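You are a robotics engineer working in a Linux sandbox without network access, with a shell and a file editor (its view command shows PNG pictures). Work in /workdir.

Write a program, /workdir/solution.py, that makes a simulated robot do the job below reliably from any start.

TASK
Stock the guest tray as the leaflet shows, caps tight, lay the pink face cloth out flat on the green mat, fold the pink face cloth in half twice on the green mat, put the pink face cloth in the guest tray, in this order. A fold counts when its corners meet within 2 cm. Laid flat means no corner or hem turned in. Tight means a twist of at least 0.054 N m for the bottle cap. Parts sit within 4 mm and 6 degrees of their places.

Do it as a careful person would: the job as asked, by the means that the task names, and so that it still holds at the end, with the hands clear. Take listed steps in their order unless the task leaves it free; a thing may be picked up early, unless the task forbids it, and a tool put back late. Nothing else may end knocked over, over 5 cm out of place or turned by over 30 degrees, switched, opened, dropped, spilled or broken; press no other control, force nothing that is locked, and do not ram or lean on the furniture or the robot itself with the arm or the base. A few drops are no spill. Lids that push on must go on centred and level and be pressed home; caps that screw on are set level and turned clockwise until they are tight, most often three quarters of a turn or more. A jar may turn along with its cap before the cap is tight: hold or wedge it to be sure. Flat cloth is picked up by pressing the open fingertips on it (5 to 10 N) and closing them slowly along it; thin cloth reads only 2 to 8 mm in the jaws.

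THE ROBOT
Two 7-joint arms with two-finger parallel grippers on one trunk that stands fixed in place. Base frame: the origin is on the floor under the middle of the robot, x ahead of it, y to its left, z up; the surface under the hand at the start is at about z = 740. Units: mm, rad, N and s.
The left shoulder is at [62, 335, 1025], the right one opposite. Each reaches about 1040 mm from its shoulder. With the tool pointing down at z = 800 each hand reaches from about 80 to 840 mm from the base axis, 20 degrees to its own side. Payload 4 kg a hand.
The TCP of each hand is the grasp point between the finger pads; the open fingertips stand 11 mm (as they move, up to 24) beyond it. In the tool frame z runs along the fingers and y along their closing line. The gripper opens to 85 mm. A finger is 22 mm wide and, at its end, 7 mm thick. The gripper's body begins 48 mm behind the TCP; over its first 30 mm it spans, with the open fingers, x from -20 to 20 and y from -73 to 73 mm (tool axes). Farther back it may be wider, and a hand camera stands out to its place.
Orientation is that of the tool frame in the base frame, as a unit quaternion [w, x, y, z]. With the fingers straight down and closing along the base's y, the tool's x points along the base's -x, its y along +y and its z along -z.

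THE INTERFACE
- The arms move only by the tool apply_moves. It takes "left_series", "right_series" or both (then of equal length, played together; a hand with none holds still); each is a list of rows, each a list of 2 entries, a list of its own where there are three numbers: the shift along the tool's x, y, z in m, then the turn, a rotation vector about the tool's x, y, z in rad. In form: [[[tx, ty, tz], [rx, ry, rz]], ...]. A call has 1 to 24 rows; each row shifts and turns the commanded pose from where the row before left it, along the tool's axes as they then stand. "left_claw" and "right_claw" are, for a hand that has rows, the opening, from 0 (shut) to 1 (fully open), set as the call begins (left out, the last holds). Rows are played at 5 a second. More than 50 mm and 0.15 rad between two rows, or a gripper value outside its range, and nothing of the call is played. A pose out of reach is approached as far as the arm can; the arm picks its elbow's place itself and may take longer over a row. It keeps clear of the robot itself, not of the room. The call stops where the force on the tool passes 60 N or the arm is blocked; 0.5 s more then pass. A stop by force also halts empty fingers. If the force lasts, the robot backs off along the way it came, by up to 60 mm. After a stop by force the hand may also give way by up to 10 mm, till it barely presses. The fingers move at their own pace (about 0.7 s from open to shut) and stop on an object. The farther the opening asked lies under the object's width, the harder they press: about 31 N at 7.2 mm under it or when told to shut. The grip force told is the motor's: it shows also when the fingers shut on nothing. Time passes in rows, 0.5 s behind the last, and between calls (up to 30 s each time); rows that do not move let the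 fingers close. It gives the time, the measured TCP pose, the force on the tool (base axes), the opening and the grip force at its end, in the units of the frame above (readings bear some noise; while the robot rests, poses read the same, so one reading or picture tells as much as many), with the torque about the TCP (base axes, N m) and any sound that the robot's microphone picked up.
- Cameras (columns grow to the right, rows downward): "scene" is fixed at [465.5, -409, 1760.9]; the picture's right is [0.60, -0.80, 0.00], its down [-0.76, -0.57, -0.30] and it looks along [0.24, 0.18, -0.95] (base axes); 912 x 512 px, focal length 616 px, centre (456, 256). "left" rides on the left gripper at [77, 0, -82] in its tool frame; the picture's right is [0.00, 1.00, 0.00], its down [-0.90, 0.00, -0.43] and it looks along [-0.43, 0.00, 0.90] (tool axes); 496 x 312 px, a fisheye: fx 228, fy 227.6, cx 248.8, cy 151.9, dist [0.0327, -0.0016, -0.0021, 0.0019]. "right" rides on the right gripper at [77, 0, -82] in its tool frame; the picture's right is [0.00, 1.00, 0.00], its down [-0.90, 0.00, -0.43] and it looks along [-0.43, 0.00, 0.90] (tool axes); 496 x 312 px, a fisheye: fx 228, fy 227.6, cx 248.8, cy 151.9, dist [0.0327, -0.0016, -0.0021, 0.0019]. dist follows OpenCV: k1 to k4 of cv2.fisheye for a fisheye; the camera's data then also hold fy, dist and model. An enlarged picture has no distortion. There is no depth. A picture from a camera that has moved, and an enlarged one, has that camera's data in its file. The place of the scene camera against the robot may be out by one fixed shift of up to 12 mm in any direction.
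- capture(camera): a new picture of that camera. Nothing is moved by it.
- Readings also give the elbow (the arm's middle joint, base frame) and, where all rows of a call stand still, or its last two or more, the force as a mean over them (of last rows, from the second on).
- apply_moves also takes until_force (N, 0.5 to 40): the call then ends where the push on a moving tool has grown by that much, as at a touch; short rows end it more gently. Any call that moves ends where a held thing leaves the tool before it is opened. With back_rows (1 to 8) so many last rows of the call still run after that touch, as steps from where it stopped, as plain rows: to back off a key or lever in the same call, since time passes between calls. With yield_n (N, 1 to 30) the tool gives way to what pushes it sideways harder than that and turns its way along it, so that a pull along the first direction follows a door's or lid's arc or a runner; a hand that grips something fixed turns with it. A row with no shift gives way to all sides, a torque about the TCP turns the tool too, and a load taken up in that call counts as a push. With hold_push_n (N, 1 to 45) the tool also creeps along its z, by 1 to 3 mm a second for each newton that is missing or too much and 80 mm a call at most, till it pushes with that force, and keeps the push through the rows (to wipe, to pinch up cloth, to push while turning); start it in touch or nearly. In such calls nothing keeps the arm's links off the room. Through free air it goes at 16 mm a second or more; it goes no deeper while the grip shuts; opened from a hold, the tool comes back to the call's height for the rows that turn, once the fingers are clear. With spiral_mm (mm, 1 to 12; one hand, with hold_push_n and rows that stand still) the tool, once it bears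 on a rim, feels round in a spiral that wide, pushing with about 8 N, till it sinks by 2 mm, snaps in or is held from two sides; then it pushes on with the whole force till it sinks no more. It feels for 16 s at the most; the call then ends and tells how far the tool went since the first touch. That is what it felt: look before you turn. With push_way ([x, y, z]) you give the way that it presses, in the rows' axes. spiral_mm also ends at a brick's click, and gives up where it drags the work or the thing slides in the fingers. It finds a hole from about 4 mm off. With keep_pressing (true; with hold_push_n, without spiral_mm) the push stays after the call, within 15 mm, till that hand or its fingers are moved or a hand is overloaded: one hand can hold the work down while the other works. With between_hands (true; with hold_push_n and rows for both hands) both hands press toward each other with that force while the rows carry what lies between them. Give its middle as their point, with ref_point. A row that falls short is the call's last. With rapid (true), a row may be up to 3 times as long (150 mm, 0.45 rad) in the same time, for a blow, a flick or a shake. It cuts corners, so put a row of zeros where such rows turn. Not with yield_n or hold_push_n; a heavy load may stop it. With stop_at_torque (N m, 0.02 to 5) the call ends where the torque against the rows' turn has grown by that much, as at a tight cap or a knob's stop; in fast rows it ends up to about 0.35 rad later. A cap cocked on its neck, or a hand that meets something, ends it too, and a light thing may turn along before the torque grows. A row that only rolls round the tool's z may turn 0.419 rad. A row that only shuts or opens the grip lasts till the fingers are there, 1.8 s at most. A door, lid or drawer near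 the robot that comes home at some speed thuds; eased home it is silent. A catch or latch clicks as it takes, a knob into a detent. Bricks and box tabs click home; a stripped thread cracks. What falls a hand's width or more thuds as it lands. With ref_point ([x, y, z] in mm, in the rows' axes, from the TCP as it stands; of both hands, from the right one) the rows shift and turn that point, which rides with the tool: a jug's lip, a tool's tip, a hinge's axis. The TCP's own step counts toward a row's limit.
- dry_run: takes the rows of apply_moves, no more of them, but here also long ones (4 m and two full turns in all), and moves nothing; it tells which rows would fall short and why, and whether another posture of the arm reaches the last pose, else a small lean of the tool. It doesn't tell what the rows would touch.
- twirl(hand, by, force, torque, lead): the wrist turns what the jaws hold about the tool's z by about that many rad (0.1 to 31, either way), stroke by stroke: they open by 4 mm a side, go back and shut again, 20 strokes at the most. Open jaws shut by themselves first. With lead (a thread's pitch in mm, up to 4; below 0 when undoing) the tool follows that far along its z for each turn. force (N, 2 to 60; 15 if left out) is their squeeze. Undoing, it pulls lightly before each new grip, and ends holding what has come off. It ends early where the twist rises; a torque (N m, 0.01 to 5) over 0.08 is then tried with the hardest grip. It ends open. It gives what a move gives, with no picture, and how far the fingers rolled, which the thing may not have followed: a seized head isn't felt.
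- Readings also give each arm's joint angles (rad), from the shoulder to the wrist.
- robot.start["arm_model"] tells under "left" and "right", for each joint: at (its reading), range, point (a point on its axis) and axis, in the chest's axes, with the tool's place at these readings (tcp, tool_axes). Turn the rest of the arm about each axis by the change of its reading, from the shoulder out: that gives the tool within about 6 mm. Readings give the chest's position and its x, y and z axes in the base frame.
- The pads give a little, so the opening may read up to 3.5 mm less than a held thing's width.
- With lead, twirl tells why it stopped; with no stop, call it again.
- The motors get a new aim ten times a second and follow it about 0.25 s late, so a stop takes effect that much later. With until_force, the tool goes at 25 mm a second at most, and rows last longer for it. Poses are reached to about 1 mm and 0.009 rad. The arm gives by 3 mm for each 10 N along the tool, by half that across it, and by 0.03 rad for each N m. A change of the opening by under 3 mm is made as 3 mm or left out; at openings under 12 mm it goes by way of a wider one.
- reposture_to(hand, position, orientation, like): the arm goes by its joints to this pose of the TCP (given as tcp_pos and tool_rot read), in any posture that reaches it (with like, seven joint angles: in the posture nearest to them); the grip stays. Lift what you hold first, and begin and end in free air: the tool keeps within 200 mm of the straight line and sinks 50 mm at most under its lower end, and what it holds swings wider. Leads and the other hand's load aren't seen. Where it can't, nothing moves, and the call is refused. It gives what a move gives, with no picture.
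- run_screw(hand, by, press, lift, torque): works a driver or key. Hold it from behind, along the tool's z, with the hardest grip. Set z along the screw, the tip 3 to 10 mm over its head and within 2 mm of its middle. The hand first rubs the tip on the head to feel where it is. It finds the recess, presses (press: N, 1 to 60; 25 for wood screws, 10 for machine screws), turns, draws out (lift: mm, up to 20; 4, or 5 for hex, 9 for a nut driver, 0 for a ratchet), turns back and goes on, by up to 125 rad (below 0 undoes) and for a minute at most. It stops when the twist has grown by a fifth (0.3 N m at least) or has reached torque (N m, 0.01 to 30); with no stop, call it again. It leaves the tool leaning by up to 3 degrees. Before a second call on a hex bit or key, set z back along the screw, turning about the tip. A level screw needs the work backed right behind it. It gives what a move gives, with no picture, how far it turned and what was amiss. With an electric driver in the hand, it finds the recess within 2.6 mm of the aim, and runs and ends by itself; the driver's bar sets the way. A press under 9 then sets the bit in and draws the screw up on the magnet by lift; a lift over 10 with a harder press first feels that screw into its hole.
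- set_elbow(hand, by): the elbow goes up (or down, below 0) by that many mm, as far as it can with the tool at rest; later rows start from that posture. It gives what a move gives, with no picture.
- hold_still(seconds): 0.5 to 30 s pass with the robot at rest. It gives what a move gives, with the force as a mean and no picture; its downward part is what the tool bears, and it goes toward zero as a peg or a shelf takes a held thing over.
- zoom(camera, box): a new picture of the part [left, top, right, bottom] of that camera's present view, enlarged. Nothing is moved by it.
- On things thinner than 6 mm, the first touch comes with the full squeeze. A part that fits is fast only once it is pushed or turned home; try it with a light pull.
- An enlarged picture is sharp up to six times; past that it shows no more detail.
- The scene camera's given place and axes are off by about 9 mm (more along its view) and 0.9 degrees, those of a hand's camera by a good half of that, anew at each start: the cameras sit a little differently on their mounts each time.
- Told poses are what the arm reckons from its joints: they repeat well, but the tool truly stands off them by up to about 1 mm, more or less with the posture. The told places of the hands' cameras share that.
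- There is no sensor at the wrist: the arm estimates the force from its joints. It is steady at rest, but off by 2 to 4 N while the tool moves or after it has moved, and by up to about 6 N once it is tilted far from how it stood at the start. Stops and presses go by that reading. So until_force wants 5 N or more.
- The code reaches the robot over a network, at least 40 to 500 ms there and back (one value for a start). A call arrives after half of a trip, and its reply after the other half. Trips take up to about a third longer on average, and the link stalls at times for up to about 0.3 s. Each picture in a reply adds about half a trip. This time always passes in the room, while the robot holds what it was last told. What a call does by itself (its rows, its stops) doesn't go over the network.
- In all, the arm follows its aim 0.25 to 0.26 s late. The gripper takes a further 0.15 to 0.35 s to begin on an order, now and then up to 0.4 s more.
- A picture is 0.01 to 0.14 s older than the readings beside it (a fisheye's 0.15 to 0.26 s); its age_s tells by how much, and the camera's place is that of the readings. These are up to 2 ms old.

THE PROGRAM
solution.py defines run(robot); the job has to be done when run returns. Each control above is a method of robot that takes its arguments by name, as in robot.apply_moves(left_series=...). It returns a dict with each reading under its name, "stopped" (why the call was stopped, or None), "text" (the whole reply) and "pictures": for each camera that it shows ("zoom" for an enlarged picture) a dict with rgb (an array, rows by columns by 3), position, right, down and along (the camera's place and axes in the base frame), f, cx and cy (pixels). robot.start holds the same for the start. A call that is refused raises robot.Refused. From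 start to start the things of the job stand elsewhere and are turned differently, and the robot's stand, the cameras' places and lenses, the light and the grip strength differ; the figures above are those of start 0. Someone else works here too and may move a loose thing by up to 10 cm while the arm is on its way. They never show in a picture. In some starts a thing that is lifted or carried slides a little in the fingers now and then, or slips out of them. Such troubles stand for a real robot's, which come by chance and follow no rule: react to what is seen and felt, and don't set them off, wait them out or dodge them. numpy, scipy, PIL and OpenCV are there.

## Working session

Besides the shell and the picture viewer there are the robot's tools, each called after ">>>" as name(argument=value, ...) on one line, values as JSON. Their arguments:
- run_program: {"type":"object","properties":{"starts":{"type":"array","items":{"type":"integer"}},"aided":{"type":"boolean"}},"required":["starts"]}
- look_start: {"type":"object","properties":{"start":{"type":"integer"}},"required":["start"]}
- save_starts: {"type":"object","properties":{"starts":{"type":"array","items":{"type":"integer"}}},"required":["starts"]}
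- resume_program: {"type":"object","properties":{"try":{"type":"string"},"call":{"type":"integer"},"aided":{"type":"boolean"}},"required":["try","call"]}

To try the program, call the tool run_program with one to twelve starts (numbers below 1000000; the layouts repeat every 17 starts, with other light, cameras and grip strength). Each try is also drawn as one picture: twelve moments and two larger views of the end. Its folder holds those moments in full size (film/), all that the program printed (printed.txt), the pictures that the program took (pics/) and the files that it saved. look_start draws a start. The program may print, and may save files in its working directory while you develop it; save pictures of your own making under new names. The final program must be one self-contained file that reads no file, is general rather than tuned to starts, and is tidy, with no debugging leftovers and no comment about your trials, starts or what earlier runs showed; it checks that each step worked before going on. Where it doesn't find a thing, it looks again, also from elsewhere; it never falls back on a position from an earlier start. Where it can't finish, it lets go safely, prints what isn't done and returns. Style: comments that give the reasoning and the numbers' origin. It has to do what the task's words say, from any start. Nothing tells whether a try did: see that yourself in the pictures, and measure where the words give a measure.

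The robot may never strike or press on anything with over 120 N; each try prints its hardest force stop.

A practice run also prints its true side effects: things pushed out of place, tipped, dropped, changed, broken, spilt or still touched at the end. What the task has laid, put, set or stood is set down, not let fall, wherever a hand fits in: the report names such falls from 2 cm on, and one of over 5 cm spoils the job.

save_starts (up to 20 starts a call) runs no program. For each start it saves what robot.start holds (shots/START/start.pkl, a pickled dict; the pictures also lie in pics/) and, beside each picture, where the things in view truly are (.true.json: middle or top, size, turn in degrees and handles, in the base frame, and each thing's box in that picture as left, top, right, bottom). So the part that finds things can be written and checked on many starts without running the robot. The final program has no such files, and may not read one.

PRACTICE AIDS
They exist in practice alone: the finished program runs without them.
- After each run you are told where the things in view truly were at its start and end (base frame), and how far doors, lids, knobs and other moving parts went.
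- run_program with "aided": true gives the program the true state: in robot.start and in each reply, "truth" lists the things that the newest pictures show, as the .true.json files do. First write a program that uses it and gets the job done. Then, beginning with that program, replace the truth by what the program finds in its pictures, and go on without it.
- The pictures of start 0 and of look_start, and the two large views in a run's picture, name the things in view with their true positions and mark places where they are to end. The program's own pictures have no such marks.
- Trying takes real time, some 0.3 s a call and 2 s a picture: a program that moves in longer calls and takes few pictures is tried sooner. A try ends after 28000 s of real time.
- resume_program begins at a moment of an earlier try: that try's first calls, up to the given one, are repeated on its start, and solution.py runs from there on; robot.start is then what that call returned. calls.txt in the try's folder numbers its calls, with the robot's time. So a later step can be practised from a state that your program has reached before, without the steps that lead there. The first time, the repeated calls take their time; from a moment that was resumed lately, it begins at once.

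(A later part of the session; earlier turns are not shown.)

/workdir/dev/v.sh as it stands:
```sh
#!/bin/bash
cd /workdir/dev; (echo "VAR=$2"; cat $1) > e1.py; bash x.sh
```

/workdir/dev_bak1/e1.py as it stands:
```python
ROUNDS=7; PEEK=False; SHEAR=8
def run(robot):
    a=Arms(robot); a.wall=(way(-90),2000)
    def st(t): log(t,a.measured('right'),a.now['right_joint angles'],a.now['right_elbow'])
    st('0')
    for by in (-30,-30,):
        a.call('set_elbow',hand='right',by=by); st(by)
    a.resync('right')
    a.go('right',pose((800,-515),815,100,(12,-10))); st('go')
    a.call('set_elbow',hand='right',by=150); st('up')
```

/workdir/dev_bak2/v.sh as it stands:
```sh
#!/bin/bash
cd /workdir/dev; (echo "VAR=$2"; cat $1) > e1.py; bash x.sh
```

```bash
cd /workdir; cat dev/m5_cloth.py
```

```text
# ---------------------------------------------------------------- the cloth

FULL = (2 * HALF) ** 2
# Flat, folded once and folded twice: depth and width, by how much a side may be longer, and how
# far the outline may stray from four straight sides. A layer that is off by 20 lengthens a side
# by 10 to 20 or notches a corner by 11; a corner that is turned in leaves a dent of 10 or more.
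STAGES = (((2 * HALF, 2 * HALF), 10, 7), ((HALF, 2 * HALF), 16, 13), ((HALF, HALF), 19, 14))
# For taking an edge of so many layers: the opening, their thickness under a fingertip, and the
# least that the jaws read when they hold them all.
EDGE = {1: (38.0, 4.0, 2.0), 2: (42.0, 8.0, 5.0), 4: (54.0, 14.0, 9.0)}


class Folder(Stocker):
    """Lays the cloth out, folds it and puts it in the tray."""

    def ahead(self):
        return heading(self.room.mat[0][0])

    def on_bed(self, forward, left):
        return self.room.bed + spin(self.ahead()) @ (forward, left)

    def see(self, xy, half=260.0, height=480.0, z=TABLE + 4):
        """The cloth's shape from straight above it; where it is not in view, it is sought."""
        self.park('left')
        spots = [self.room.bed, self.on_bed(80, -300), self.on_bed(-200, -150), self.on_bed(-100, 200)]
        for _ in range(8):
            view = self.look_down(xy, half, height, yaw=self.ahead())
            plan = Plan(view, xy, half, z)
            found = plan.outlines(plan.pink(), 2500)
            if found:
                shape = Shape(plan, found[0])
                if dist(shape.middle, xy) < 0.25 * half:
                    self.room.heap = shape.outline
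                    show(self, shape)  #DEV
                    return shape
                xy = shape.middle
            elif spots:
                xy, half, height = spots.pop(0), 300.0, 480.0
        raise Trouble('the pink cloth is not to be seen')

    def is_neat(self, shape, stage, ahead):
        size, longer, dent = STAGES[stage]
        if not 0.85 < shape.area / np.prod(size) < 1.25:
            return False
        box = shape.box(ahead)
        over = side_lengths(box) - np.tile(size, 2)
        log(' neat?', stage, over, shape.dents(box))  #DEV
        return over.min() > -14 - 5 * stage and over.max() < longer and shape.dents(box) < dent

    def is_at(self, shape, stage):
        """Tells whether the cloth lies neatly on the mat at this stage."""
        beyond = max((shape.outline @ normal).max() - offset for normal, offset in self.room.mat)
        log(' beyond', beyond)  #DEV
        return beyond < (10 if stage else 3) and self.is_neat(shape, stage, self.ahead())

    def has_moved(self, shape, xy):
        """Tells whether the cloth under the right hand lies elsewhere than in the earlier picture."""
        self.arms.stay(['right'])
        plan = Plan(self.eyes.capture('right'), xy, 90.0, shape.plan.z, 2.0)
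        before = cv2.fillPoly(np.zeros(plan.grey.shape, np.uint8), [plan.index(shape.outline).astype(np.int32)], 1) > 0
        # A band of 14 round the outline is left out: the cloth's sides show in this slanted view.
        wrong = (plan.pink() & ~ndimage.binary_dilation(before, iterations=7)
                 | plan.green() & ndimage.binary_erosion(before, iterations=7))
        log(' moved?', wrong.sum() * 4, (plan.pink() & before).sum() * 4, (plan.green() & ~before).sum() * 4)  #DEV
        return wrong.sum() * plan.step ** 2 > 500

    def press_on(self, poses):
        """Lowers the open fingertips till they bear, and presses with the 7 N that cloth asks."""
        self.arms.glide({h: shifted(p, z=1) for h, p in poses.items()}, 25, until_force=12)
        self.arms.stay(poses, 3, hold_push_n=7)

    def shut(self, hands, opening, least):
        """Shuts the fingers. Tells whether each hand holds this thickness; if not, they let go again."""
        arms = self.arms
        arms.stay(hands, 2, opening=0, hold_push_n=7)
        log(' pinch', [(h[0], arms.width(h), np.round(arms.aim[h][2:]).tolist()) for h in hands])  #DEV
        if all(arms.width(hand) > least for hand in hands):
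            return True
        self.let_go(hands, opening)
        return False

    def pinch(self, poses, opening, hover=45.0):
        for hand in sorted(poses, reverse=True):
            self.travel(hand, shifted(poses[hand], z=hover), opening)
        self.press_on(poses)
        return self.shut(poses, opening, 0.8)

    def let_go(self, hands, opening=30.0, away=(0.0, 0.0)):
        arms = self.arms
        arms.stay(hands, 3, opening=opening)
        arms.glide({h: leaned(h, shifted(arms.aim[h], away, 60)) for h in hands}, 100)

    def follow(self, wishes, speed=120.0):
        """Moves the hands that hold the cloth through wished poses, as nearly as there is room."""
        steps = [self.stance(wish, 10.0) for wish in wishes]
        if max(lack for _, lack in steps) > 6: log('  lacks', [round(l) for _, l in steps])  #DEV
        self.arms.glide({h: [poses[h] for poses, _ in steps] for h in wishes[0]}, speed)

    # ---- laying it out

    def hold_for(self, first, second, inside):
        """The best way to pinch both ends of a hem: (cost, poses, the way to lay it, ...), or None.

        A pinch leaves the hem as a stub outside the fingers, and the cloth only falls flat if that
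        stub leads as it is laid. So the hem is turned to the far side, or else to the near one.
        """
        normal, offset = self.room.mat[1]
        if max(corner.spot(inside) @ normal for corner in (first, second)) > offset + 5:
            return None     # other laundry lies left of the mat and would be caught too
        options = []
        for lay, ends in ((0, {'right': (first, -45), 'left': (second, 45)}),
                          (180, {'left': (first, -45), 'right': (second, 45)})):
            across = heading(ends['left'][0].xy - ends['right'][0].xy)
            turn = wrap(across - self.ahead() - 90)
            if abs(turn) > 105:
                continue
            for flips in ((0, 0), (0, 1), (1, 0), (1, 1)):      # cameras inward or outward
                wishes = {}
                for hand, flip, side in zip(HANDS, flips, (-1, 1)):
                    corner, off = ends[hand]
                    yaw = self.ahead() + 90 * side + turn
                    yaw += np.clip(wrap(corner.inward + off - yaw), -50, 50)
                    wishes[hand] = pose(corner.spot(inside), TABLE + 4, yaw - 180 * side * flip, 12 * way(yaw))
                poses, lack = self.stance(wishes, 40.0, swivel=25.0)
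                swivel = sum(abs(poses[h][3] - wishes[h][3]) for h in HANDS)
                if lack < 5 and swivel < 60:
                    cost = lay / 4 + abs(turn) / 4 + swivel + 15 * sum(flips)
                    options.append((cost, poses, lay, flips, {h: poses[h][3] - wishes[h][3] for h in HANDS}))
                    if swivel < 15:
                        break
        return min(options, key=lambda option: option[0], default=None)

    def spread(self, poses, lay, flips, swivels):
        """Lifts the cloth by two corners, draws its hem straight and lays it out on the mat."""
        arms = self.arms
        if not self.pinch(poses, 40.0):
            return

        def pair(middle, z, turn, span, forward):
            across = self.ahead() + 90 + turn
            return {hand: pose(middle - side * span / 2 * way(across), z,
                               across - 90 + side * (90 - 180 * flip) + swivels[hand],
                               side * 15 * way(across) + forward * way(self.ahead() + lay))
                    for hand, flip, side in zip(HANDS, flips, (-1, 1))}

        def along(forward):     # a lay toward the robot starts short of the leaflet
            return self.room.bed + (forward + (65 if lay else 0)) * way(self.ahead() + lay)

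        left, right = (arms.aim[hand][:2] for hand in HANDS)
        middle, span = (left + right) / 2, dist(left, right) - 4
        turn = wrap(heading(left - right) - self.ahead() - 90)
        arms.glide({h: leaned(h, shifted(arms.aim[h], z=30)) for h in HANDS}, 80)
        # The cloth hangs 250 below the tips, and has to turn clear of the counter.
        self.follow([pair(middle + (along(-200) - middle) * share, TABLE + z, turn * (1 - turned), span, 0)
                     for share, z, turned in ((0.1, 100, 0), (0.4, 220, 0.15), (0.7, 300, 0.4), (0.9, 310, 0.7), (1, 310, 1))])
        # A hem comes taut at about 250; what gives further is a diagonal, too wide for the mat.
        out = way(self.ahead() + 90) * max(266 - span, 2) / 2
        arms.glide({'left': shifted(arms.aim['left'], out), 'right': shifted(arms.aim['right'], -out)}, 25, until_force=5)
        span = dist(arms.measured('left')[:2], arms.measured('right')[:2]) - 8
        log(' taut', span + 8, arms.width('left'), arms.width('right'))  #DEV
        self.follow([pair(along(-245), TABLE + 275, 0, span, 10)], 60)
        arms.stay(HANDS, 4)
        # The lower hem meets the mat at a shallow slope, so that it trails and is not tucked under.
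        # It is then dragged out, and the tips end 23 short of the hem that they hold.
        self.follow([pair(along(forward), TABLE + z, 0, span, lean) for forward, z, lean in
                     ((-232, 257, 10), (-135, 232, 10), (-45, 150, 10), (72, 38, 20), (114, 12, 20))])
        self.let_go(HANDS)

    def tow(self, spot, line, high=False):
        """Pinches the cloth's top layer and draws it across the mat. Tells whether there was room to try."""
        options = [self.stance({'right': pose(spot, TABLE + 4, yaw)}, 46.0, swivel=60.0)
                   for yaw in self.yaws('right', spot, line)]
        poses, lack = min(options, key=lambda option: option[1])
        if lack > 6:
            return False
        log('tow', spot, high)  #DEV
        if self.pinch(poses, 46.0, 70.0):
            start = self.arms.aim['right']
            # Hung by one point, the cloth is up to 390 long; it is then free of the tray and falls open.
            path = ([(start, 45), (start, 380), (self.on_bed(60, -90), 380), (self.on_bed(60, -90), 200)] if high
                    else [(start, 45), (self.on_bed(110, -130), 70)])
            path += [(self.on_bed(40, 0), 60), (self.on_bed(-50, 85), 40), (self.on_bed(-70, 100), 15)]
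            self.follow([{'right': pose(xy, TABLE + z, start[3])} for xy, z in path])
            self.let_go(['right'])
        return True

    def rearrange(self, shape, tries):
        """Tows the cloth by a likely corner, by another one after each try that did not help."""
        hems, (normal, offset) = shape.hems(), self.room.mat[1]
        corners = sorted(hems[0][1:], key=lambda corner: -corner.xy[1]) if hems else []
        corners += sorted((c for c in shape.corners() if all(c.at != other.at for other in corners)),
                          key=lambda corner: -corner.merit)
        holds = [(c.spot(20.0), c.inward + 90) for c in corners if c.xy @ normal < offset + 15]
        holds = holds[tries:] + [(shape.middle, 90.0)] + holds[:tries]
        high = tries > 1 or self.room.tray.outside(shape.outline).min() < -5
        if not any(self.tow(spot, line, high) for spot, line in holds):
            raise Trouble('the cloth is out of reach')

    def lay_flat(self, doubled):
        """Returns the flat cloth's shape. doubled tells that it may lie in two layers."""
        xy, tows = self.room.bed if self.room.heap is None else self.room.heap.mean(0), 0
        for count in range(14):
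            shape = self.see(xy)
            if self.is_at(shape, 0):
                return shape
            # A pinch over the edge takes every layer; with both fingertips on the cloth, only the top one.
            doubled = doubled and shape.area < 0.68 * FULL
            # A heap beside the mat is first towed onto it, which also frees its hems.
            hems = shape.hems()[:5] if dist(shape.middle, self.room.bed) < 170 else []
            holds = [(merit * np.exp(-hold[0] / 80), hold) for merit, first, second in hems if merit > 0.03
                     for hold in [self.hold_for(first, second, 32.0 if doubled else 15.5)] if hold]
            log('holds', doubled, shape.area / FULL, [(round(m, 2), round(h[0]), h[2], h[3]) for m, h in holds])  #DEV
            merit, hold = max(holds, key=lambda hold: hold[0], default=(0.0, None))
            # Doubtful hems may lead round in a circle, so every fifth round breaks it with a tow.
            if hold and (merit > 0.4 or count % 5 < 4):
                self.spread(*hold[1:])
                xy, tows, doubled = self.room.bed, 0, not doubled
            else:
                self.rearrange(shape, tows)
                xy, tows, doubled = self.room.bed, tows + 1, False
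        raise Trouble('the cloth does not come to lie flat')

    # ---- folding

    def take_edge(self, shape, spots, inward, layers):
        """Takes all layers at an edge of the cloth, leaving them in register. Tells whether that worked.

        spots gives each hand its point on the edge and its yaw. One fingertip goes on the mat 4
        outside the edge, the other on top. Both would drag the cloth in closing, so the hand moves
        inward by half of each step: the top finger then stays, and the outer one does the gathering.
        """
        arms = self.arms
        opening, thick, least = EDGE[layers]
        tilt = np.degrees(np.arcsin(thick / opening))
        apart = 12 * (len(spots) - 1)   # two hands lean apart, for their cameras face each other
        wishes = {hand: pose(spot + inward * (opening / 2 - 4), TABLE + thick / 2, yaw, apart * way(yaw) + tilt * inward)
                  for hand, (spot, yaw) in spots.items()}
        poses, lack = self.stance(wishes, opening, swivel=6.0)
        log('edge', layers, lack)  #DEV
        for hand in sorted(poses, reverse=True):
            self.travel(hand, shifted(poses[hand], z=45), opening)
        if self.has_moved(shape, poses['right'][:2]):
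            return False
        self.press_on(poses)
        for width in np.arange(opening - 8, 13, -8):
            arms.play({h: [shifted(arms.aim[h], 4 * inward)] * 2 for h in poses}, width, hold_push_n=7)
        return self.shut(poses, opening, least)

    def fold_first(self, shape):
        """Takes the near hem by both corners over to the far one. Returns where the cloth should be."""
        arms, box = self.arms, shape.box(self.ahead())
        ends = {'left': (box[3], box[2], -1), 'right': (box[0], box[1], 1)}
        across = unit(box[3] - box[0])
        inward = perp(-across)
        if not self.take_edge(shape, {hand: (near + 16 * side * across, heading(side * across))
                                      for hand, (near, _, side) in ends.items()}, inward, 1):
            return shape.middle
        # The cloth is first drawn nearer, so that its far hems can later be reached for stowing.
        drawn = -max((box[2] - self.room.hems) @ inward, 0) * inward
        first = {hand: shifted(arms.aim[hand], drawn) for hand in HANDS}
        self.follow([{h: shifted(p, 8 * inward + back, 25) for h, p in first.items()} for back in (-drawn, 0)], 70)
        # The gathered hem falls out 26 ahead of the tips; they part by 4 to keep it taut. It is laid 8 to
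        # the left: in the second fold this layer lies inside, and comes out 18 longer than the outer one.
        travel = {hand: far - near - (26.5 + (first[hand][:2] - drawn - near) @ inward) * inward + (7.5 - 2 * side) * across
                  for hand, (near, far, side) in ends.items()}
        self.follow([{h: pose(p[:2] + share * travel[h], TABLE + z, p[3], p[4:]) for h, p in first.items()}
                     for share, z in ((0.18, 70), (0.5, 100), (0.81, 65), (0.96, 28), (1, 16))])
        self.let_go(HANDS)
        self.drawn = drawn  #DEV
        return shape.middle + drawn + HALF / 2 * inward

    def fold_second(self, shape):
        """Takes the right end by its middle over to the left one. Returns where the cloth should be."""
        arms, box = self.arms, shape.box(self.ahead())
        edge, goal = (0.47 * box[0] + 0.53 * box[1]), (0.47 * box[3] + 0.53 * box[2])
        inward = perp(unit(box[1] - box[0]))
        if not self.take_edge(shape, {'right': (edge, heading(inward) - 90)}, inward, 2):
            return shape.middle
        first = arms.aim['right'].copy()
        travel = goal - edge - (33 + (first[:2] - edge) @ inward) * inward + 2 * perp(inward)
        turn = wrap(heading(box[2] - box[3]) - heading(box[1] - box[0]))
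        tilt = first[4:] @ inward
        self.follow([{'right': pose(first[:2] + share * travel, TABLE + z, first[3] + share * turn,
                                    first[4:] - share * (25 + tilt) * inward)}
                     for share, z in ((0.03, 30), (0.18, 80), (0.48, 105), (0.8, 78), (0.96, 50), (1, 35))])
        log(' tips', arms.aim['right'], arms.width('right'))  #DEV
        self.let_go(['right'], 34.0, 20 * inward)
        return shape.middle + HALF / 2 * inward

    def stow(self, shape):
        """Takes the folded cloth by its far hems and lays it in the tray.

        Held there, the corners cannot flap, and what the grip shifts the layers is at right
        angles to what the second fold did, so the two do not add up.
        """
        arms, tray, box = self.arms, self.room.tray, shape.box(self.ahead())
        along = unit(box[2] - box[1])
        inward = perp(along)
        if not self.take_edge(shape, {'right': ((box[1] + box[2]) / 2 + 10 * along, heading(along))}, inward, 4):
            return
        first = arms.aim['right'].copy()
        aside, options = (first[:2] - shape.middle) @ along, []
        for yaw in self.yaws('right', tray.middle, tray.yaw, 90.0):
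            # The cloth hangs 120 below the tips; laid down, its middle is 38 behind them.
            lead, side = way(yaw - 90), way(yaw)
            wishes = [{'right': pose(tray.at(INSIDE) + aside * side + forward * lead, FLOOR + z, yaw)}
                      for forward, z in ((-75, 190), (-75, 145), (-40, 85), (12, 32), (37, 19))]
            poses, lack = self.stance(wishes[-1], 50.0)
            cost = 10 * (lack + self.stance(wishes[1], 15.0)[1]) + dist(poses['right'][4:], 0)
            # Led away from the wells, the cloth would hang against the bottles.
            options.append((cost + abs(yaw - first[3]) / 30 + 40 * (lead @ way(tray.yaw) > 0.5), lead, wishes))
        _, lead, wishes = min(options, key=lambda option: option[0])
        log('stow', [round(o[0]) for o in options], wrap(heading(lead) - tray.yaw))  #DEV
        self.follow([{'right': pose(first[:2] + forward * inward, TABLE + z, first[3], first[4:])}
                     for forward, z in ((10, 45), (70, 155), (70, 195))] + wishes[:1])
        arms.stay(['right'], 3)
        self.follow(wishes[1:], 100)
        log(' held', arms.width('right'))  #DEV
        self.let_go(['right'], 50.0, 5 * lead)
        self.lead = heading(lead) + 90  #DEV

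    def is_stowed(self, shape):
        tray = self.room.tray
        over = (np.abs(tray.local(shape.outline) - INSIDE) - INSIDE_HALF).max()
        log(' stowed?', over, tray.local(shape.middle) - INSIDE)  #DEV
        return over < 4 and self.is_neat(shape, 2, tray.yaw)

    def do_cloth(self):
        """Lays the cloth flat, folds it twice and stows it, going back as far as each look asks."""
        stage, doubled = None, False
        for _ in range(12):
            if stage is None:
                self.done = {'stock'}
                self.overview()
                self.make_room(self.fits_folding)
                self.unwind()
                mark(self, 'flat')  #DEV
                shape, stage, doubled = self.lay_flat(doubled), 0, True
                self.done.add('flat')
            mark(self, f'stage{stage}', shape)  #DEV
            rel(self, stage, shape)  #DEV
            if stage == 0:
                shape = self.see(self.fold_first(shape), 200.0, 400.0, TABLE + 8)
            elif stage == 1:
                shape = self.see(self.fold_second(shape), 180.0, 360.0, TABLE + 12)
            else:
                self.done.add('fold')
                self.overview()
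                self.restore_tray()
                mark(self, 'stow', shape)  #DEV
                self.stow(shape)
                self.overview()
                shape = self.see(self.room.tray.at(INSIDE), 180.0, 360.0, FLOOR + 12)
                rel(self, 3, shape)  #DEV
                if self.is_stowed(shape):
                    self.done.add('stow')
                    return
            stage = next((s for s in (stage + 1, stage) if s < 3 and self.is_at(shape, s)), None)
            if stage is None: rel(self, -1, shape)  #DEV
        raise Trouble('the cloth does not stay neat')
```

```bash
cd /workdir; cat dev/e_fold.py; cat dev/m9_dev.py; cat dev/m6_run.py
```

```text
def rel0(tag, lead):
    c = true_corners()[ORDER]; F = np.column_stack([way(lead), way(lead - 90)])
    d = np.linalg.norm(c[:, None, :2] - c[:, :2], axis=2)
    log('X', tag, np.round((c[1:, :2] - c[0, :2]) @ F).astype(int).tolist(), 'z', (c[:, 2] - 740).astype(int).tolist(), 'spread', round(d.max()))
def run(robot):
    global ORDER
    LIMIT[0] = 400
    w=Folder(robot); w.survey()
    try:
        w.overview(); w.make_room(w.fits_folding)
        shape=w.lay_flat(False); box=shape.box(w.ahead()); c0=true_corners()[:,:2]
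        mark(w,'stage0',shape)
        ORDER=[int(np.argmin(np.linalg.norm(c0-box[i],axis=1))) for i in (2,3,0,1)]
        shape=w.see(w.fold_first(shape),200,400,TABLE+8); w.is_at(shape,1)
        c=true_corners()[ORDER][:,:2]; c0=c0[ORDER]
        log('X F1 L',c[1]-c[0],'R',c[2]-c[3],'moved',c[0]-c0[0]-w.drawn,c[3]-c0[3]-w.drawn,w.drawn)
        mark(w,'stage1',shape)
        shape=w.see(w.fold_second(shape),180,360,TABLE+12); w.is_at(shape,2); rel0('F2',90)
        mark(w,'stage2',shape)
        w.room.rim_gaps=lambda p,o: np.ones(1)
        global FLOOR; FLOOR=TABLE
        for place in ((-70,0),(-70,10)):
            fake=Tray(w.on_bed(*place),180); fake.middle=fake.middle-(fake.at(INSIDE)-fake.middle); w.room.tray=fake
            w.lead=90; w.stow(shape); shape=w.see(fake.at(INSIDE),180,360,TABLE+12); w.is_stowed(shape); rel0('ST',w.lead)
    except Trouble as e: print(e)

# ---------------------------------------------------------------- development only
import time
T0 = time.time(); LIMIT = [1150]
def log(*a):
    def f(x):
        if isinstance(x, np.ndarray): return str(np.round(x, 1).tolist())
        if isinstance(x, float): return f'{x:.2f}'
        return str(x)
    open('log.txt', 'a').write(' '.join(f(x) for x in a) + '\n')
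def trace(s, name, args):
    r = s.now
    if r['clock'] > LIMIT[0]: LIMIT[0] = 1e9; raise Trouble('time limit of development')
    extra = [l[:170] for l in r['text'].split('\n') if not l.startswith(('left_', 'right_', 'chest', 'clock', 'left joints', 'right joints', 'stops so far', 'hardest press'))]
    hs = [h for h in HANDS if h + '_series' in args or args.get('hand') == h] or ['right']
    opt = {k: v for k, v in args.items() if 'series' not in k and 'claw' not in k and k != 'hand'}
    for h in hs:
        open('trace.txt', 'a').write(f"[{time.time()-T0:.0f}/{r['clock']}] {name[:5]} {h[0]} {np.round(s.measured(h),1).tolist()} F {r[h+'_force']} Tz {r[h+'_torque'][2]} w {r[h+'_gripper_width']} {r[h+'_grip_force']} E {np.round(r[h+'_elbow']).astype(int).tolist()} {opt or ''} {extra if extra and h==hs[0] else ''}\n")
    if extra: log('  !', r['clock'], extra)
def truth(r, name):
    return [t for t in r.get('truth', []) if t['name'] == name]
_sc = []
def peek(robot, p=(630, -115, 760), half=220, tag=''):
    if not _sc: _sc.append(robot.start.get('pictures', {}).get('scene') or robot.capture(camera='scene')['pictures']['scene'])
    c = _sc[0]
    d = np.array(p, float) - c['position']; z = d @ c['along']
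    u = c['cx'] + c['f'] * (d @ c['right']) / z; v = c['cy'] + c['f'] * (d @ c['down']) / z; k = c['f'] * half / z
    r = robot.zoom(camera='scene', box=[int(max(0, u - k)), int(max(0, v - k * .8)), int(min(912, u + k)), int(min(512, v + k * .8))])
    for t in truth(r, 'pink face cloth'):
        log('cloth', tag, t['own_corners'], t['top_z'], t['lies_open'])
        return np.array(t['own_corners'])
TRUTH = {}
CLOTH = []
def note_truth(r):
    TRUTH.clear()
    for t in r.get('truth', []): TRUTH.setdefault(t['name'], []).append(t)
    for t in truth(r, 'pink face cloth') if CLOTH else []: log('  true', t['own_corners'], t['top_z'], t['lies_open'])
_n = [0]
def draw(plan, tag, lines=(), dots=(), text=''):
    k = max(1, int(round(480 / plan.rgb.shape[0])))
    im = np.clip(plan.rgb * (130 / max(30, plan.grey[plan.seen].mean() if plan.seen.any() else 30)), 0, 255).astype(np.uint8)
    im = cv2.resize(im, None, fx=k, fy=k)
    px = lambda p: np.round((plan.index(p) + .5) * k - .5).astype(np.int32)
    cols = [(0, 255, 255), (255, 255, 0), (255, 0, 0), (0, 0, 255)]
    for i, l in enumerate(lines): cv2.polylines(im, [px(np.array(l))], True, cols[i % 4], 1)
    for i, ds in enumerate(dots):
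        for d in ds: cv2.circle(im, tuple(px(d[:2]).tolist()), 4 + 2 * i, cols[(i + 1) % 4], 1)
    im = np.ascontiguousarray(im.transpose(1, 0, 2)[::-1, ::-1])
    _n[0] += 1
    cv2.putText(im, f'{_n[0]} {tag} {text}', (3, 26), 0, .45, (255, 255, 255), 1)
    cv2.imwrite(f'v{_n[0]:03d}_{tag}.png', im[..., ::-1])
def true_corners():
    return np.array(TRUTH['pink face cloth'][0]['own_corners']) if 'pink face cloth' in TRUTH else np.zeros((4, 3))
def keep(shape, tag='k'):
    import pickle
    pickle.dump((dict(shape.plan.view.picture), shape.plan.view.place, shape.plan.view.axes, shape.plan.origin, shape.plan.rgb.shape, shape.plan.z, true_corners()), open(f'{tag}{_n[0]:03d}.pkl', 'wb'))
def spy(w):
    if 'truth' not in w.arms.now and 'truth' not in w.arms.robot.start: return np.zeros((4, 3))
    if not _sc: _sc.append(w.arms.robot.capture(camera='scene')['pictures']['scene'])
    c = _sc[0]
    d = np.array((*w.room.bed, 760), float) - c['position']; z = d @ c['along']
    u = c['cx'] + c['f'] * (d @ c['right']) / z; v = c['cy'] + c['f'] * (d @ c['down']) / z; k = c['f'] * 230 / z
    note_truth(w.arms.robot.zoom(camera='scene', box=[int(max(0, u - k)), int(max(0, v - k * .9)), int(min(912, u + k)), int(min(512, v + k * .9))]))
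    return true_corners()
def show(w, shape):
    c = true_corners()
    hems = shape.hems()
    draw(shape.plan, 'cloth', [shape.outline] + [[a.xy, b.xy] for _, a, b in hems[:1]], [[k.xy for k in shape.corners()], c], ' '.join(f'{h[0]:.2f}' for h in hems[:4])); keep(shape)
    if c.any():
        c = c[np.argsort(c[:, 2])]; d = np.linalg.norm(c[:, None, :2] - c[:, :2], axis=2)
        log('C', w.arms.now['clock'], np.round(c[0]), np.round(c[1:] - c[0]), 'spread', d.max())
def mark(w, tag, shape=None):
    import pickle
    log('MARK', tag, w.arms.now['clock'])
    a = w.arms
    st = dict(room={k: (('T', v.middle, v.yaw) if isinstance(v, Tray) else v) for k, v in w.room.__dict__.items()}, fix=w.eyes.fix, aim=a.aim, adrift=a.adrift, wall=a.wall, topped=a.topped,
              seated=w.seated, capped=w.capped, home=w.tray_home and (w.tray_home.middle, w.tray_home.yaw), clock=a.now['clock'], outline=shape and shape.outline[::3], z=shape and shape.plan.z)
    if st['room']['heap'] is not None: st['room']['heap'] = st['room']['heap'][::4]
    pickle.dump(st, open(f"mark_{tag}_{a.now['clock']:.0f}.pkl", 'wb'))
def revive(robot):
    import pickle, base64, types
    sts = pickle.loads(base64.b64decode(STATES))
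    st = min(sts, key=lambda s: abs(s['clock'] - robot.start['clock']) + dist(tcp(s['aim']['right']), robot.start['right_tcp_pos']))
    w = Folder(robot); a = w.arms
    w.room.__dict__.update({k: (Tray(v[1], v[2]) if isinstance(v, tuple) and isinstance(v[0], str) else v) for k, v in st['room'].items()})
    w.eyes.fix, a.aim, a.adrift, a.wall, a.topped, w.seated, w.capped = (st[k] for k in ('fix', 'aim', 'adrift', 'wall', 'topped', 'seated', 'capped'))
    w.tray_home = st['home'] and Tray(*st['home'])
    log('revived', st['clock'], robot.start['clock'])
    return w, (None if st['outline'] is None else Shape(types.SimpleNamespace(z=st['z']), st['outline']))
ORD = []
def rel(w, stage, shape):
    c = true_corners()
    if not c.any(): return
    if stage == 0:
        box = shape.box(w.ahead()); ORD[:] = [int(np.argmin(np.linalg.norm(c[:, :2] - box[i], axis=1))) for i in (2, 3, 0, 1)]; return
    c = c[ORD]; lead = getattr(w, 'lead', 90) if stage == 3 else 90; F = np.column_stack([way(lead), way(lead - 90)])
    d = np.linalg.norm(c[:, None, :2] - c[:, :2], axis=2)
    if stage == 1: log('X F1 L', (c[1] - c[0])[:2], 'R', (c[2] - c[3])[:2])
    else: log('X', stage, np.round((c[1:, :2] - c[0, :2]) @ F).astype(int).tolist(), 'z', (c[:, 2] - 740).astype(int).tolist(), 'spread', round(d.max()))


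# ---------------------------------------------------------------- the job

STEPS = {'stock': 'stocking the tray', 'flat': 'laying the cloth flat',
         'fold': 'folding the cloth', 'stow': 'putting the cloth in the tray'}


def let_go_safely(worker):
    """Lowers whatever a hand still holds till it bears, opens, and lifts the hand clear."""
    arms = worker.arms
    for hand in HANDS:
        arms.resync(hand)
        if arms.now[hand + '_grip_force'] > 5 and arms.width(hand) > 0.5:
            arms.go(hand, shifted(arms.aim[hand], z=TABLE + 10 - arms.aim[hand][2]), 25, until_force=6)
        arms.stay([hand], 3, opening=arms.width(hand) + 12)
        arms.go(hand, leaned(hand, shifted(arms.aim[hand], z=max(Worker.OVER + 40 - arms.aim[hand][2], 0))), 100)


def run(robot):
    worker = Folder(robot)
    try:
        worker.survey()
        worker.stock()
        worker.do_cloth()
        worker.check_stock()
        worker.park('right')
        print('Done.')
    except (Trouble, robot.Refused) as trouble:
        undone = [text for step, text in STEPS.items() if step not in worker.done]
        print(f'Stopped: {trouble}. Not done: {", ".join(undone) or "the last check"}.')
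        let_go_safely(worker)
```

```bash
cd /workdir; cat dev/m3_room.py
```

```text
# ---------------------------------------------------------------- the room

MAT = (360.0, 330.0)    # its depth and width, measured in pictures
HALF = 138.5            # half the side of the flat cloth's outline, measured in pictures


class Room:
    """What stands round the work, and how far a hand keeps from it."""

    def __init__(self):
        self.wall = None        # (normal into the side wall, offset)
        self.brink = None       # the same for the counter's near edge
        self.leaflet = None     # (normal into it, offset, how far its foot reaches to the right)
        self.mat = None         # four (normal, offset): far, left, near and right side
        self.bed = None         # where the flat cloth's middle is to lie
        self.hems = None        # where the folded cloth's corners are to lie
        self.tray = None
        self.heap = None        # the cloth's outline
        self.standing = []      # (xy, radius, top) of the tray's parts

    def read_counter(self, view):
        """Finds the side wall and the near edge as the borders of the counter's wood."""
        plan = Plan(view, self.tray.middle, 420.0, TABLE, 3.0)
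        beyond = self.tray.outside(plan.grid)
        plain = plan.lit & (np.abs(plan.rosy) < 0.13)
        wood = np.percentile(plan.warm[plain & (beyond > 15) & (beyond < 80)], 65)
        # Walls and floor are some 0.3 less warm than the wood.
        counter = plan.tidy(plain & (cv2.blur(plan.warm, (3, 3)) > wood - 0.13), 15)
        labels = ndimage.label(counter)[0]
        points = plan.grid[labels == np.bincount(labels[counter]).argmax()]
        self.wall, self.brink = border(points, -90, 15), border(points, 180, 15)
        draw(plan, 'counter', [[n * o + perp(n) * k for k in (-1500, 1500)] for n, o in (self.wall, self.brink)] + [self.tray.corners()])  #DEV

    def read_mat(self, views, around):
        """Finds the mat's sides, and the leaflet's foot in the second view. Tells whether that worked."""
        plans = [Plan(view, around, 380.0, TABLE, 2.0) for view in views]
        plan = plans[1]
        patches = plan.outlines(np.any([p.tidy(p.green(), 15) for p in plans], 0), 30000)
        if not patches:
            return False
        # The leaflet may cover the far side and the tray the right one, so the size gives those.
        left = border(patches[0], 90, 30)
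        turn = heading(left[0])
        near, far = border(patches[0], turn + 90, 0), border(patches[0], turn - 90, 0)
        if not 315 < near[1] + far[1] < MAT[0] + 20:
            return False
        self.mat = [(-near[0], MAT[0] - near[1]), left, near, (-left[0], MAT[1] - left[1])]
        middle = self.mat_middle()
        ahead, aside = np.moveaxis((plan.grid - middle) @ spin(turn - 90), -1, 0)
        green = plan.green()
        # Paper is 0.3 less warm than wood and 0.1 warmer than the mat, without its green.
        white = plan.tidy(plan.lit & ~green & (plan.rosy > -0.13) & (plan.rosy < 0.13)
                          & (plan.warm < np.median(plan.warm[green]) + 0.26)
                          & (plan.grey > 1.2 * np.median(plan.grey[green])) & (ahead > 60), 7)
        labels = ndimage.label(white)[0]
        before = white & (np.abs(aside) < 200) & (ahead < 330)
        self.leaflet = None
        if before.sum() > 500:
            sheet = labels == np.bincount(labels[before]).argmax()
            normal, offset = border(plan.grid[sheet & before], turn + 90, 30)
            foot = plan.grid[sheet & (plan.grid @ normal > offset - 10)]
            self.leaflet = (-normal, -offset, np.max(foot @ perp(normal)))
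        draw(plan, 'mat', [[n * o + perp(n) * k for k in (-1500, 1500)] for n, o in self.mat] + ([[self.leaflet[0] * self.leaflet[1] - perp(self.leaflet[0]) * (self.leaflet[2] - k) for k in (0, 400)]] if self.leaflet else []))  #DEV
        return True

    def mat_middle(self):
        return sum(normal * offset for normal, offset in self.mat) / 2

    def find_bed(self):
        """Where the flat cloth's middle is to lie: on the mat, away from the tray and the leaflet."""
        ahead, left = self.mat[0][0], self.mat[1][0]
        for forward in range(18, -40, -3):
            middle = self.mat_middle() + forward * ahead + 3 * left
            hem = middle + (HALF + 5) * ahead + np.linspace(-HALF, HALF, 9)[:, None] * left
            if self.gaps(at_level(hem, TABLE), np.zeros(9), [p for p, _, _ in self.standing]).min() > 14:
                break
        return middle

    def find_hems(self):
        """Where the folded cloth's corners are to lie: as far off as the right hand can stow it from.

        It takes hold 55 right of them, with its wrist 63 beyond the hems and at most 35 to the right.
        """
        corner = self.bed + HALF * (self.mat[0][0] + self.mat[1][0])
        x, y, _ = SHOULDER['right']
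        farthest = x + np.sqrt(REACH[1] ** 2 - (corner[1] - 90 - y) ** 2) - 63
        return corner - np.clip(corner[0] - farthest, 40, 160) * self.mat[0][0]

    def gaps(self, centres, radii, but=()):
        """The free room round each ball; parts that stand at the places in but are left out."""
        free = np.full(len(radii), 500.0)
        xy, z = centres[:, :2], centres[:, 2]
        if self.wall:
            free = np.minimum(free, self.wall[1] - xy @ self.wall[0])
        if self.leaflet:
            # A panel 300 long that leans back by 28 degrees; 24 is on the safe side.
            normal, offset, end = self.leaflet
            side = np.column_stack([xy @ normal - offset, z - TABLE])
            up = np.clip(side @ way(66), 0, 300)
            over = np.maximum(-xy @ perp(normal) - end, 0)
            behind = (side @ way(-24) > 0) & (over == 0) & (z < TABLE + 280)
            away = np.hypot(np.linalg.norm(side - up[:, None] * way(66), axis=1), over)
            free = np.minimum(free, np.where(behind, -away, away))
        for place, radius, top in self.standing:
            if all(dist(place, spot) > 12 for spot in but):
                beside = np.linalg.norm(xy - place, axis=1) - radius
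                free = np.minimum(free, np.hypot(np.maximum(beside, 0), np.maximum(z - top, 0)))
        return free - radii

    def hand_gaps(self, p, opening, but=()):
        centres, radii = hand_balls(p, opening)
        free = self.gaps(centres, radii, but)
        # The fingers may go down to the counter; the rest of the hand stays over the tray's rim.
        return np.where(radii > 20, np.minimum(free, centres[:, 2] - radii - RIM), free)

    def rim_gaps(self, p, opening):
        """The free room between each ball of a hand and the tray's rim or its block of wells."""
        centres, radii = hand_balls(p, opening)
        beyond = self.tray.outside(centres[:, :2])
        within = np.minimum(-5 - beyond, self.tray.local(centres[:, :2])[:, 0] + 55)
        return np.hypot(np.maximum(np.maximum(beyond, within), 0), np.maximum(centres[:, 2] - RIM, 0)) - radii

    def clearance(self, p, opening=40.0, but=()):
        return float(self.hand_gaps(p, opening, but).min())


class Worker:
    """The robot at the counter: looks about and moves its hands clear of the room."""

    OVER = TABLE + 125      # fingertips travel above the capped bottles, which end near 83

    def __init__(self, robot):
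        self.arms = Arms(robot)
        self.eyes = Eyes(self.arms)
        self.room = Room()

    def route(self, hand, goal, opening, but=()):
        """Waypoints to the goal: up, across and down, by way of the open middle if need be."""
        here = self.arms.aim[hand]
        if dist(here[:2], goal[:2]) < 15 and abs(here[3] - goal[3]) < 10:
            return [goal]
        first, last = (leaned(hand, shifted(p, z=max(0.0, self.OVER - p[2]))) for p in (here, goal))
        side = SHOULDER[hand][1] * 0.8 + (self.room.tray.middle[1] + 400 if hand == 'right' else 0) / 2
        hub = [pose((470.0, side), self.OVER + 60, p[3]) for p in (here, goal)]
        other = self.arms.aim['left' if hand == 'right' else 'right']
        choices = []
        for way_round in ([], [(hub[0] + hub[1]) / 2], hub):
            knots = [first, *way_round, last]
            least = min(min(self.room.clearance(p, opening, but), hand_gap(p, other, opening) - 10)
                        for a, b in zip(knots[:-1], knots[1:]) for p in np.linspace(a, b, 12)[1:-1])
            choices.append((min(least, 15.0), -len(way_round), knots + [goal]))
            if least >= 15:
                break
        return max(choices, key=lambda c: c[:2])[2]

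    def travel(self, hand, goal, opening=None, speed=260.0, but=()):
        wide = max(self.arms.width(hand), opening or 0.0)
        for _ in range(4):
            cut = self.arms.go(hand, self.route(hand, goal, wide, but), speed, opening)
            if not cut or dist(self.arms.measured(hand)[:3], goal[:3]) < 8:
                return
            self.arms.call('set_elbow', hand=hand, by=150)
        raise Trouble(f'the {hand} hand did not get through ({cut})')

    def settle(self, hand, goal):
        """Takes out the last millimetre by which a move misses its aim."""
        for _ in range(3):
            self.arms.resync(hand)
            if dist(self.arms.aim[hand][:3], goal[:3]) < 0.35:
                break
            self.arms.play({hand: [goal, goal]})

    def park(self, hand):
        """Takes a hand to its own side, out of the other's way and out of its pictures."""
        xy = (330.0, 290.0) if hand == 'left' else (330.0, self.room.mat_middle()[1] - 270)
        self.travel(hand, pose(xy, TABLE + 230, arm_heading(hand, xy)))

    def unwind(self):
        """Brings the right shoulder out of its mirrored posture, in which it cannot reach far right."""
        arms = self.arms
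        if arms.now['right_joint angles'][1] < 0:
            p = pose((450.0, -350.0), TABLE + 290, 0.0)
            arms.go('right', shifted(arms.aim['right'], z=max(p[2] - arms.aim['right'][2], 0)))
            x, y, z, w = Rotation.from_matrix(axes(p)).as_quat()
            try:    # the angles are those of the usual posture at this pose
                arms.call('reposture_to', hand='right', position=tcp(p).tolist(), orientation=[w, x, y, z],
                          like=[0.5, 0.3, 0.6, 1.6, -0.2, 1.3, 0.0])
            except arms.robot.Refused:
                return
            arms.aim['right'] = p
            arms.resync('right')

    def stance(self, wishes, opening, swivel=None):
        """Leans the hands from the wished poses as far as reach and room ask.

        Returns the poses and how many mm they still lack. For a pinch both fingertips must touch:
        then the hands lean only across their closing lines, and may swivel by about this much.
        """
        def posed(x):
            poses = {}
            for (hand, p), (first, second) in zip(wishes.items(), x.reshape(-1, 2)):
                if swivel:
                    lean = spin(second) @ p[4:] + first * way(p[3] + second)
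                    poses[hand] = touching(pose(p, p[2], p[3] + second, lean), opening)
                else:
                    poses[hand] = pose(p, p[2], p[3], p[4:] + (first, second))
            return poses

        def lacks(poses):
            parts = []
            if len(poses) == 2:
                left, right = poses['left'], poses['right']
                parts.append([32 - hand_gap(left, right, opening), 170 - arm_gap(left, right)])
            for hand, p in poses.items():
                parts += [[stretch(hand, p) - REACH[1], REACH[0] - stretch(hand, p), dist(p[4:], 0) - 42,
                           abs(p[3] - arm_heading(hand, p)) - 150],
                          10 - self.room.hand_gaps(p, opening), -self.room.rim_gaps(p, opening)]
            return np.maximum(np.concatenate(parts), 0)

        weights = np.tile([0.1, 3 / swivel if swivel else 0.1], len(wishes))
        fit = least_squares(lambda x: np.append(lacks(posed(x)), weights * x), np.zeros(len(weights)),
                            x_scale=10.0, ftol=1e-2, max_nfev=25)
        return posed(fit.x), float(lacks(posed(fit.x)).max())

    def yaws(self, hand, xy, line, period=180.0):
        """The yaws along this line that the wrist can take here, the easiest first."""
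        ahead = arm_heading(hand, xy)
        options = [ahead + wrap(line - ahead, period) + k * period for k in range(-12, 13)]
        return sorted((y for y in options if abs(y - ahead) <= 150), key=lambda y: abs(y - ahead))

    def look_down(self, xy, half, height, lean=14.0, yaw=0.0):
        """A picture by the right hand from as nearly straight above as it can get, enlarged to this radius.

        The camera looks 25.5 degrees inward of the fingers, and its view is free from 13 degrees
        below that axis to 38 above; a lean of 14 puts the point in the middle of the free part.
        """
        for back in range(0, 400, 25):
            spot = xy - back * unit(xy - (300.0, -150.0))
            p = vantage(spot, height, yaw, lean + np.degrees(np.arctan2((xy - spot) @ way(yaw), height)))
            if reachable('right', p) and self.room.clearance(p, 85.0) > 20:
                break
        self.travel('right', p, opening=85)
        self.arms.stay(['right'])       # pictures are a quarter second older than the readings
        return self.eyes.close_up('right', xy, half, TABLE) if half else self.eyes.capture('right')

    def over_tray(self, yaw, height, half=170.0, aside=(0.0, 0.0)):
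        """An enlarged picture of the tray; with the hand upright the camera sees below its tips."""
        xy = self.room.tray.middle + aside
        p = pose(xy, TABLE + height, yaw)
        p[:2] -= self.room.wall[0] * max(0.0, 25 - self.room.clearance(p, 85.0))
        self.travel('right', p, opening=85)
        self.arms.stay(['right'])
        return self.eyes.close_up('right', xy, half, RIM)

    def survey(self):
        """Finds the tray, the wall, the mat and the leaflet, and calibrates the right camera."""
        work = np.array([520.0, -300.0])    # the middle of what the right hand reaches
        self.arms.stay(HANDS, opening=85)
        views = [self.eyes.capture('right')]
        for spot in (None, (450.0, -300.0), (450.0, -100.0), (600.0, -250.0)):
            if spot:
                self.arms.go('right', leaned('right', pose(spot, TABLE + 330, self.arms.aim['right'][3])))
                views.append(self.eyes.capture('right'))
            self.room.tray, score = find_tray(views[-1], work)
            if score > 0.5:
                self.room.read_counter(views[-1])
                self.arms.wall = self.room.wall
                self.park('left')
                self.unwind()
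                if self.calibrate():
                    break
        else:
            raise Trouble('the tray is not to be seen')
        self.over_tray(arm_heading('right', self.room.tray.middle), 300)
        views = [self.eyes.capture('right')]
        self.room.read_counter(views[0])
        self.arms.wall = self.room.wall
        for spot in ((620.0, -140.0), (520.0, -100.0), (620.0, -280.0)):
            views.append(self.look_down(np.array(spot), None, 470.0, 36.0, arm_heading('right', spot)))
            if self.room.read_mat(views, np.array([620.0, -140.0])):
                self.room.bed = self.room.find_bed()
                self.room.hems = self.room.find_hems()
                plan = Plan(views[1], self.room.mat_middle() - (0, 150), 450.0, TABLE + 5, 2.0)
                self.room.heap = next(iter(plan.outlines(plan.pink(), 3000)), None)
                return
        raise Trouble('the green mat is not to be seen')

    def calibrate(self):
        """Fixes the camera's mount from the parts' top discs and the wells, seen from four sides.

        An error of the mount turns with the hand and the things do not, which tells them apart.
        """
        room, ahead = self.room, arm_heading('right', self.room.tray.middle)
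        views = [self.over_tray(ahead + turn, height)
                 for turn, height in ((-150, 220), (-75, 160), (15, 220), (105, 160))]
        sightings, marks = [], []       # (view, mark, pixel) and each mark's (x, y, level)
        for i, view in enumerate(views):
            for kind in PARTS:
                level = FLOOR + PARTS[kind][1]
                for xy in find_parts(view, kind, room.tray.middle, 170.0):
                    known = [k for k, m in enumerate(marks) if m[2] == level and dist(m[:2], xy) < 30]
                    if not known:
                        marks.append([*xy, level])
                    sightings.append((i, known[0] if known else len(marks) - 1, view.pixel([*xy, level])))
        levels = np.array(marks)[:, 2] if marks else []

        def misses(x):
            cameras = [View(view.picture, x[:6]) for view in views]
            spots = x[6:].reshape(-1, 2)
            # The mount is within about 6 mm and half a degree; sightings are good to 0.25 mm.
            return np.concatenate([cameras[i].ground(pixel, levels[k]) - spots[k] for i, k, pixel in sightings]
                                  + [x[:3] / 24, x[3:6] / 2])

        if len(sightings) < 9:
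            return False
        fit = least_squares(misses, np.append(np.zeros(6), np.array(marks)[:, :2]), loss='soft_l1', f_scale=0.3)
        fit = least_squares(misses, fit.x, loss='cauchy', f_scale=0.3)
        self.eyes.fix['right'] = fit.x[:6]
        log('fix', np.round(fit.x[:6] * 10), len(sightings), float(np.median(np.abs(fit.fun))))  #DEV
        return any(self.place_tray(View(view.picture, fit.x[:6]), True) for view in views[::-1])

    def place_tray(self, view, by_wells=False):
        """Brings the tray's pose up to date from a close picture. Tells whether that worked."""
        old = self.room.tray
        tray, agree = fit_rim(view, old)
        if agree < 0.6:
            tray, score = find_tray(view, old.middle, 260.0)
            if score < 0.45:
                return False
            tray, agree = fit_rim(view, Tray(tray.middle, old.yaw + wrap(tray.yaw - old.yaw, 180)))
            if agree < 0.5:
                return False
        if by_wells:
            # The wells tell which end is which.
            ends = [Tray(tray.middle, tray.yaw + turn) for turn in (0, 180)]
            counts = [sum(find_circle(view, end.well(kind), BLOCK, WELLS[kind][1], 4.0) is not None
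                          for kind in WELLS) for end in ends]
            if max(counts) < 2 or counts[0] == counts[1]:
                return False
            tray = ends[int(np.argmax(counts))]
        self.room.tray = tray
        log('tray', tray.middle, tray.yaw, agree, [(t['centre'], t['yaw']) for t in TRUTH.get('guest tray', [])])  #DEV
        return True
```

```bash
cd /workdir; bash dev/v.sh e_fold.py 0
```

```text
built
```

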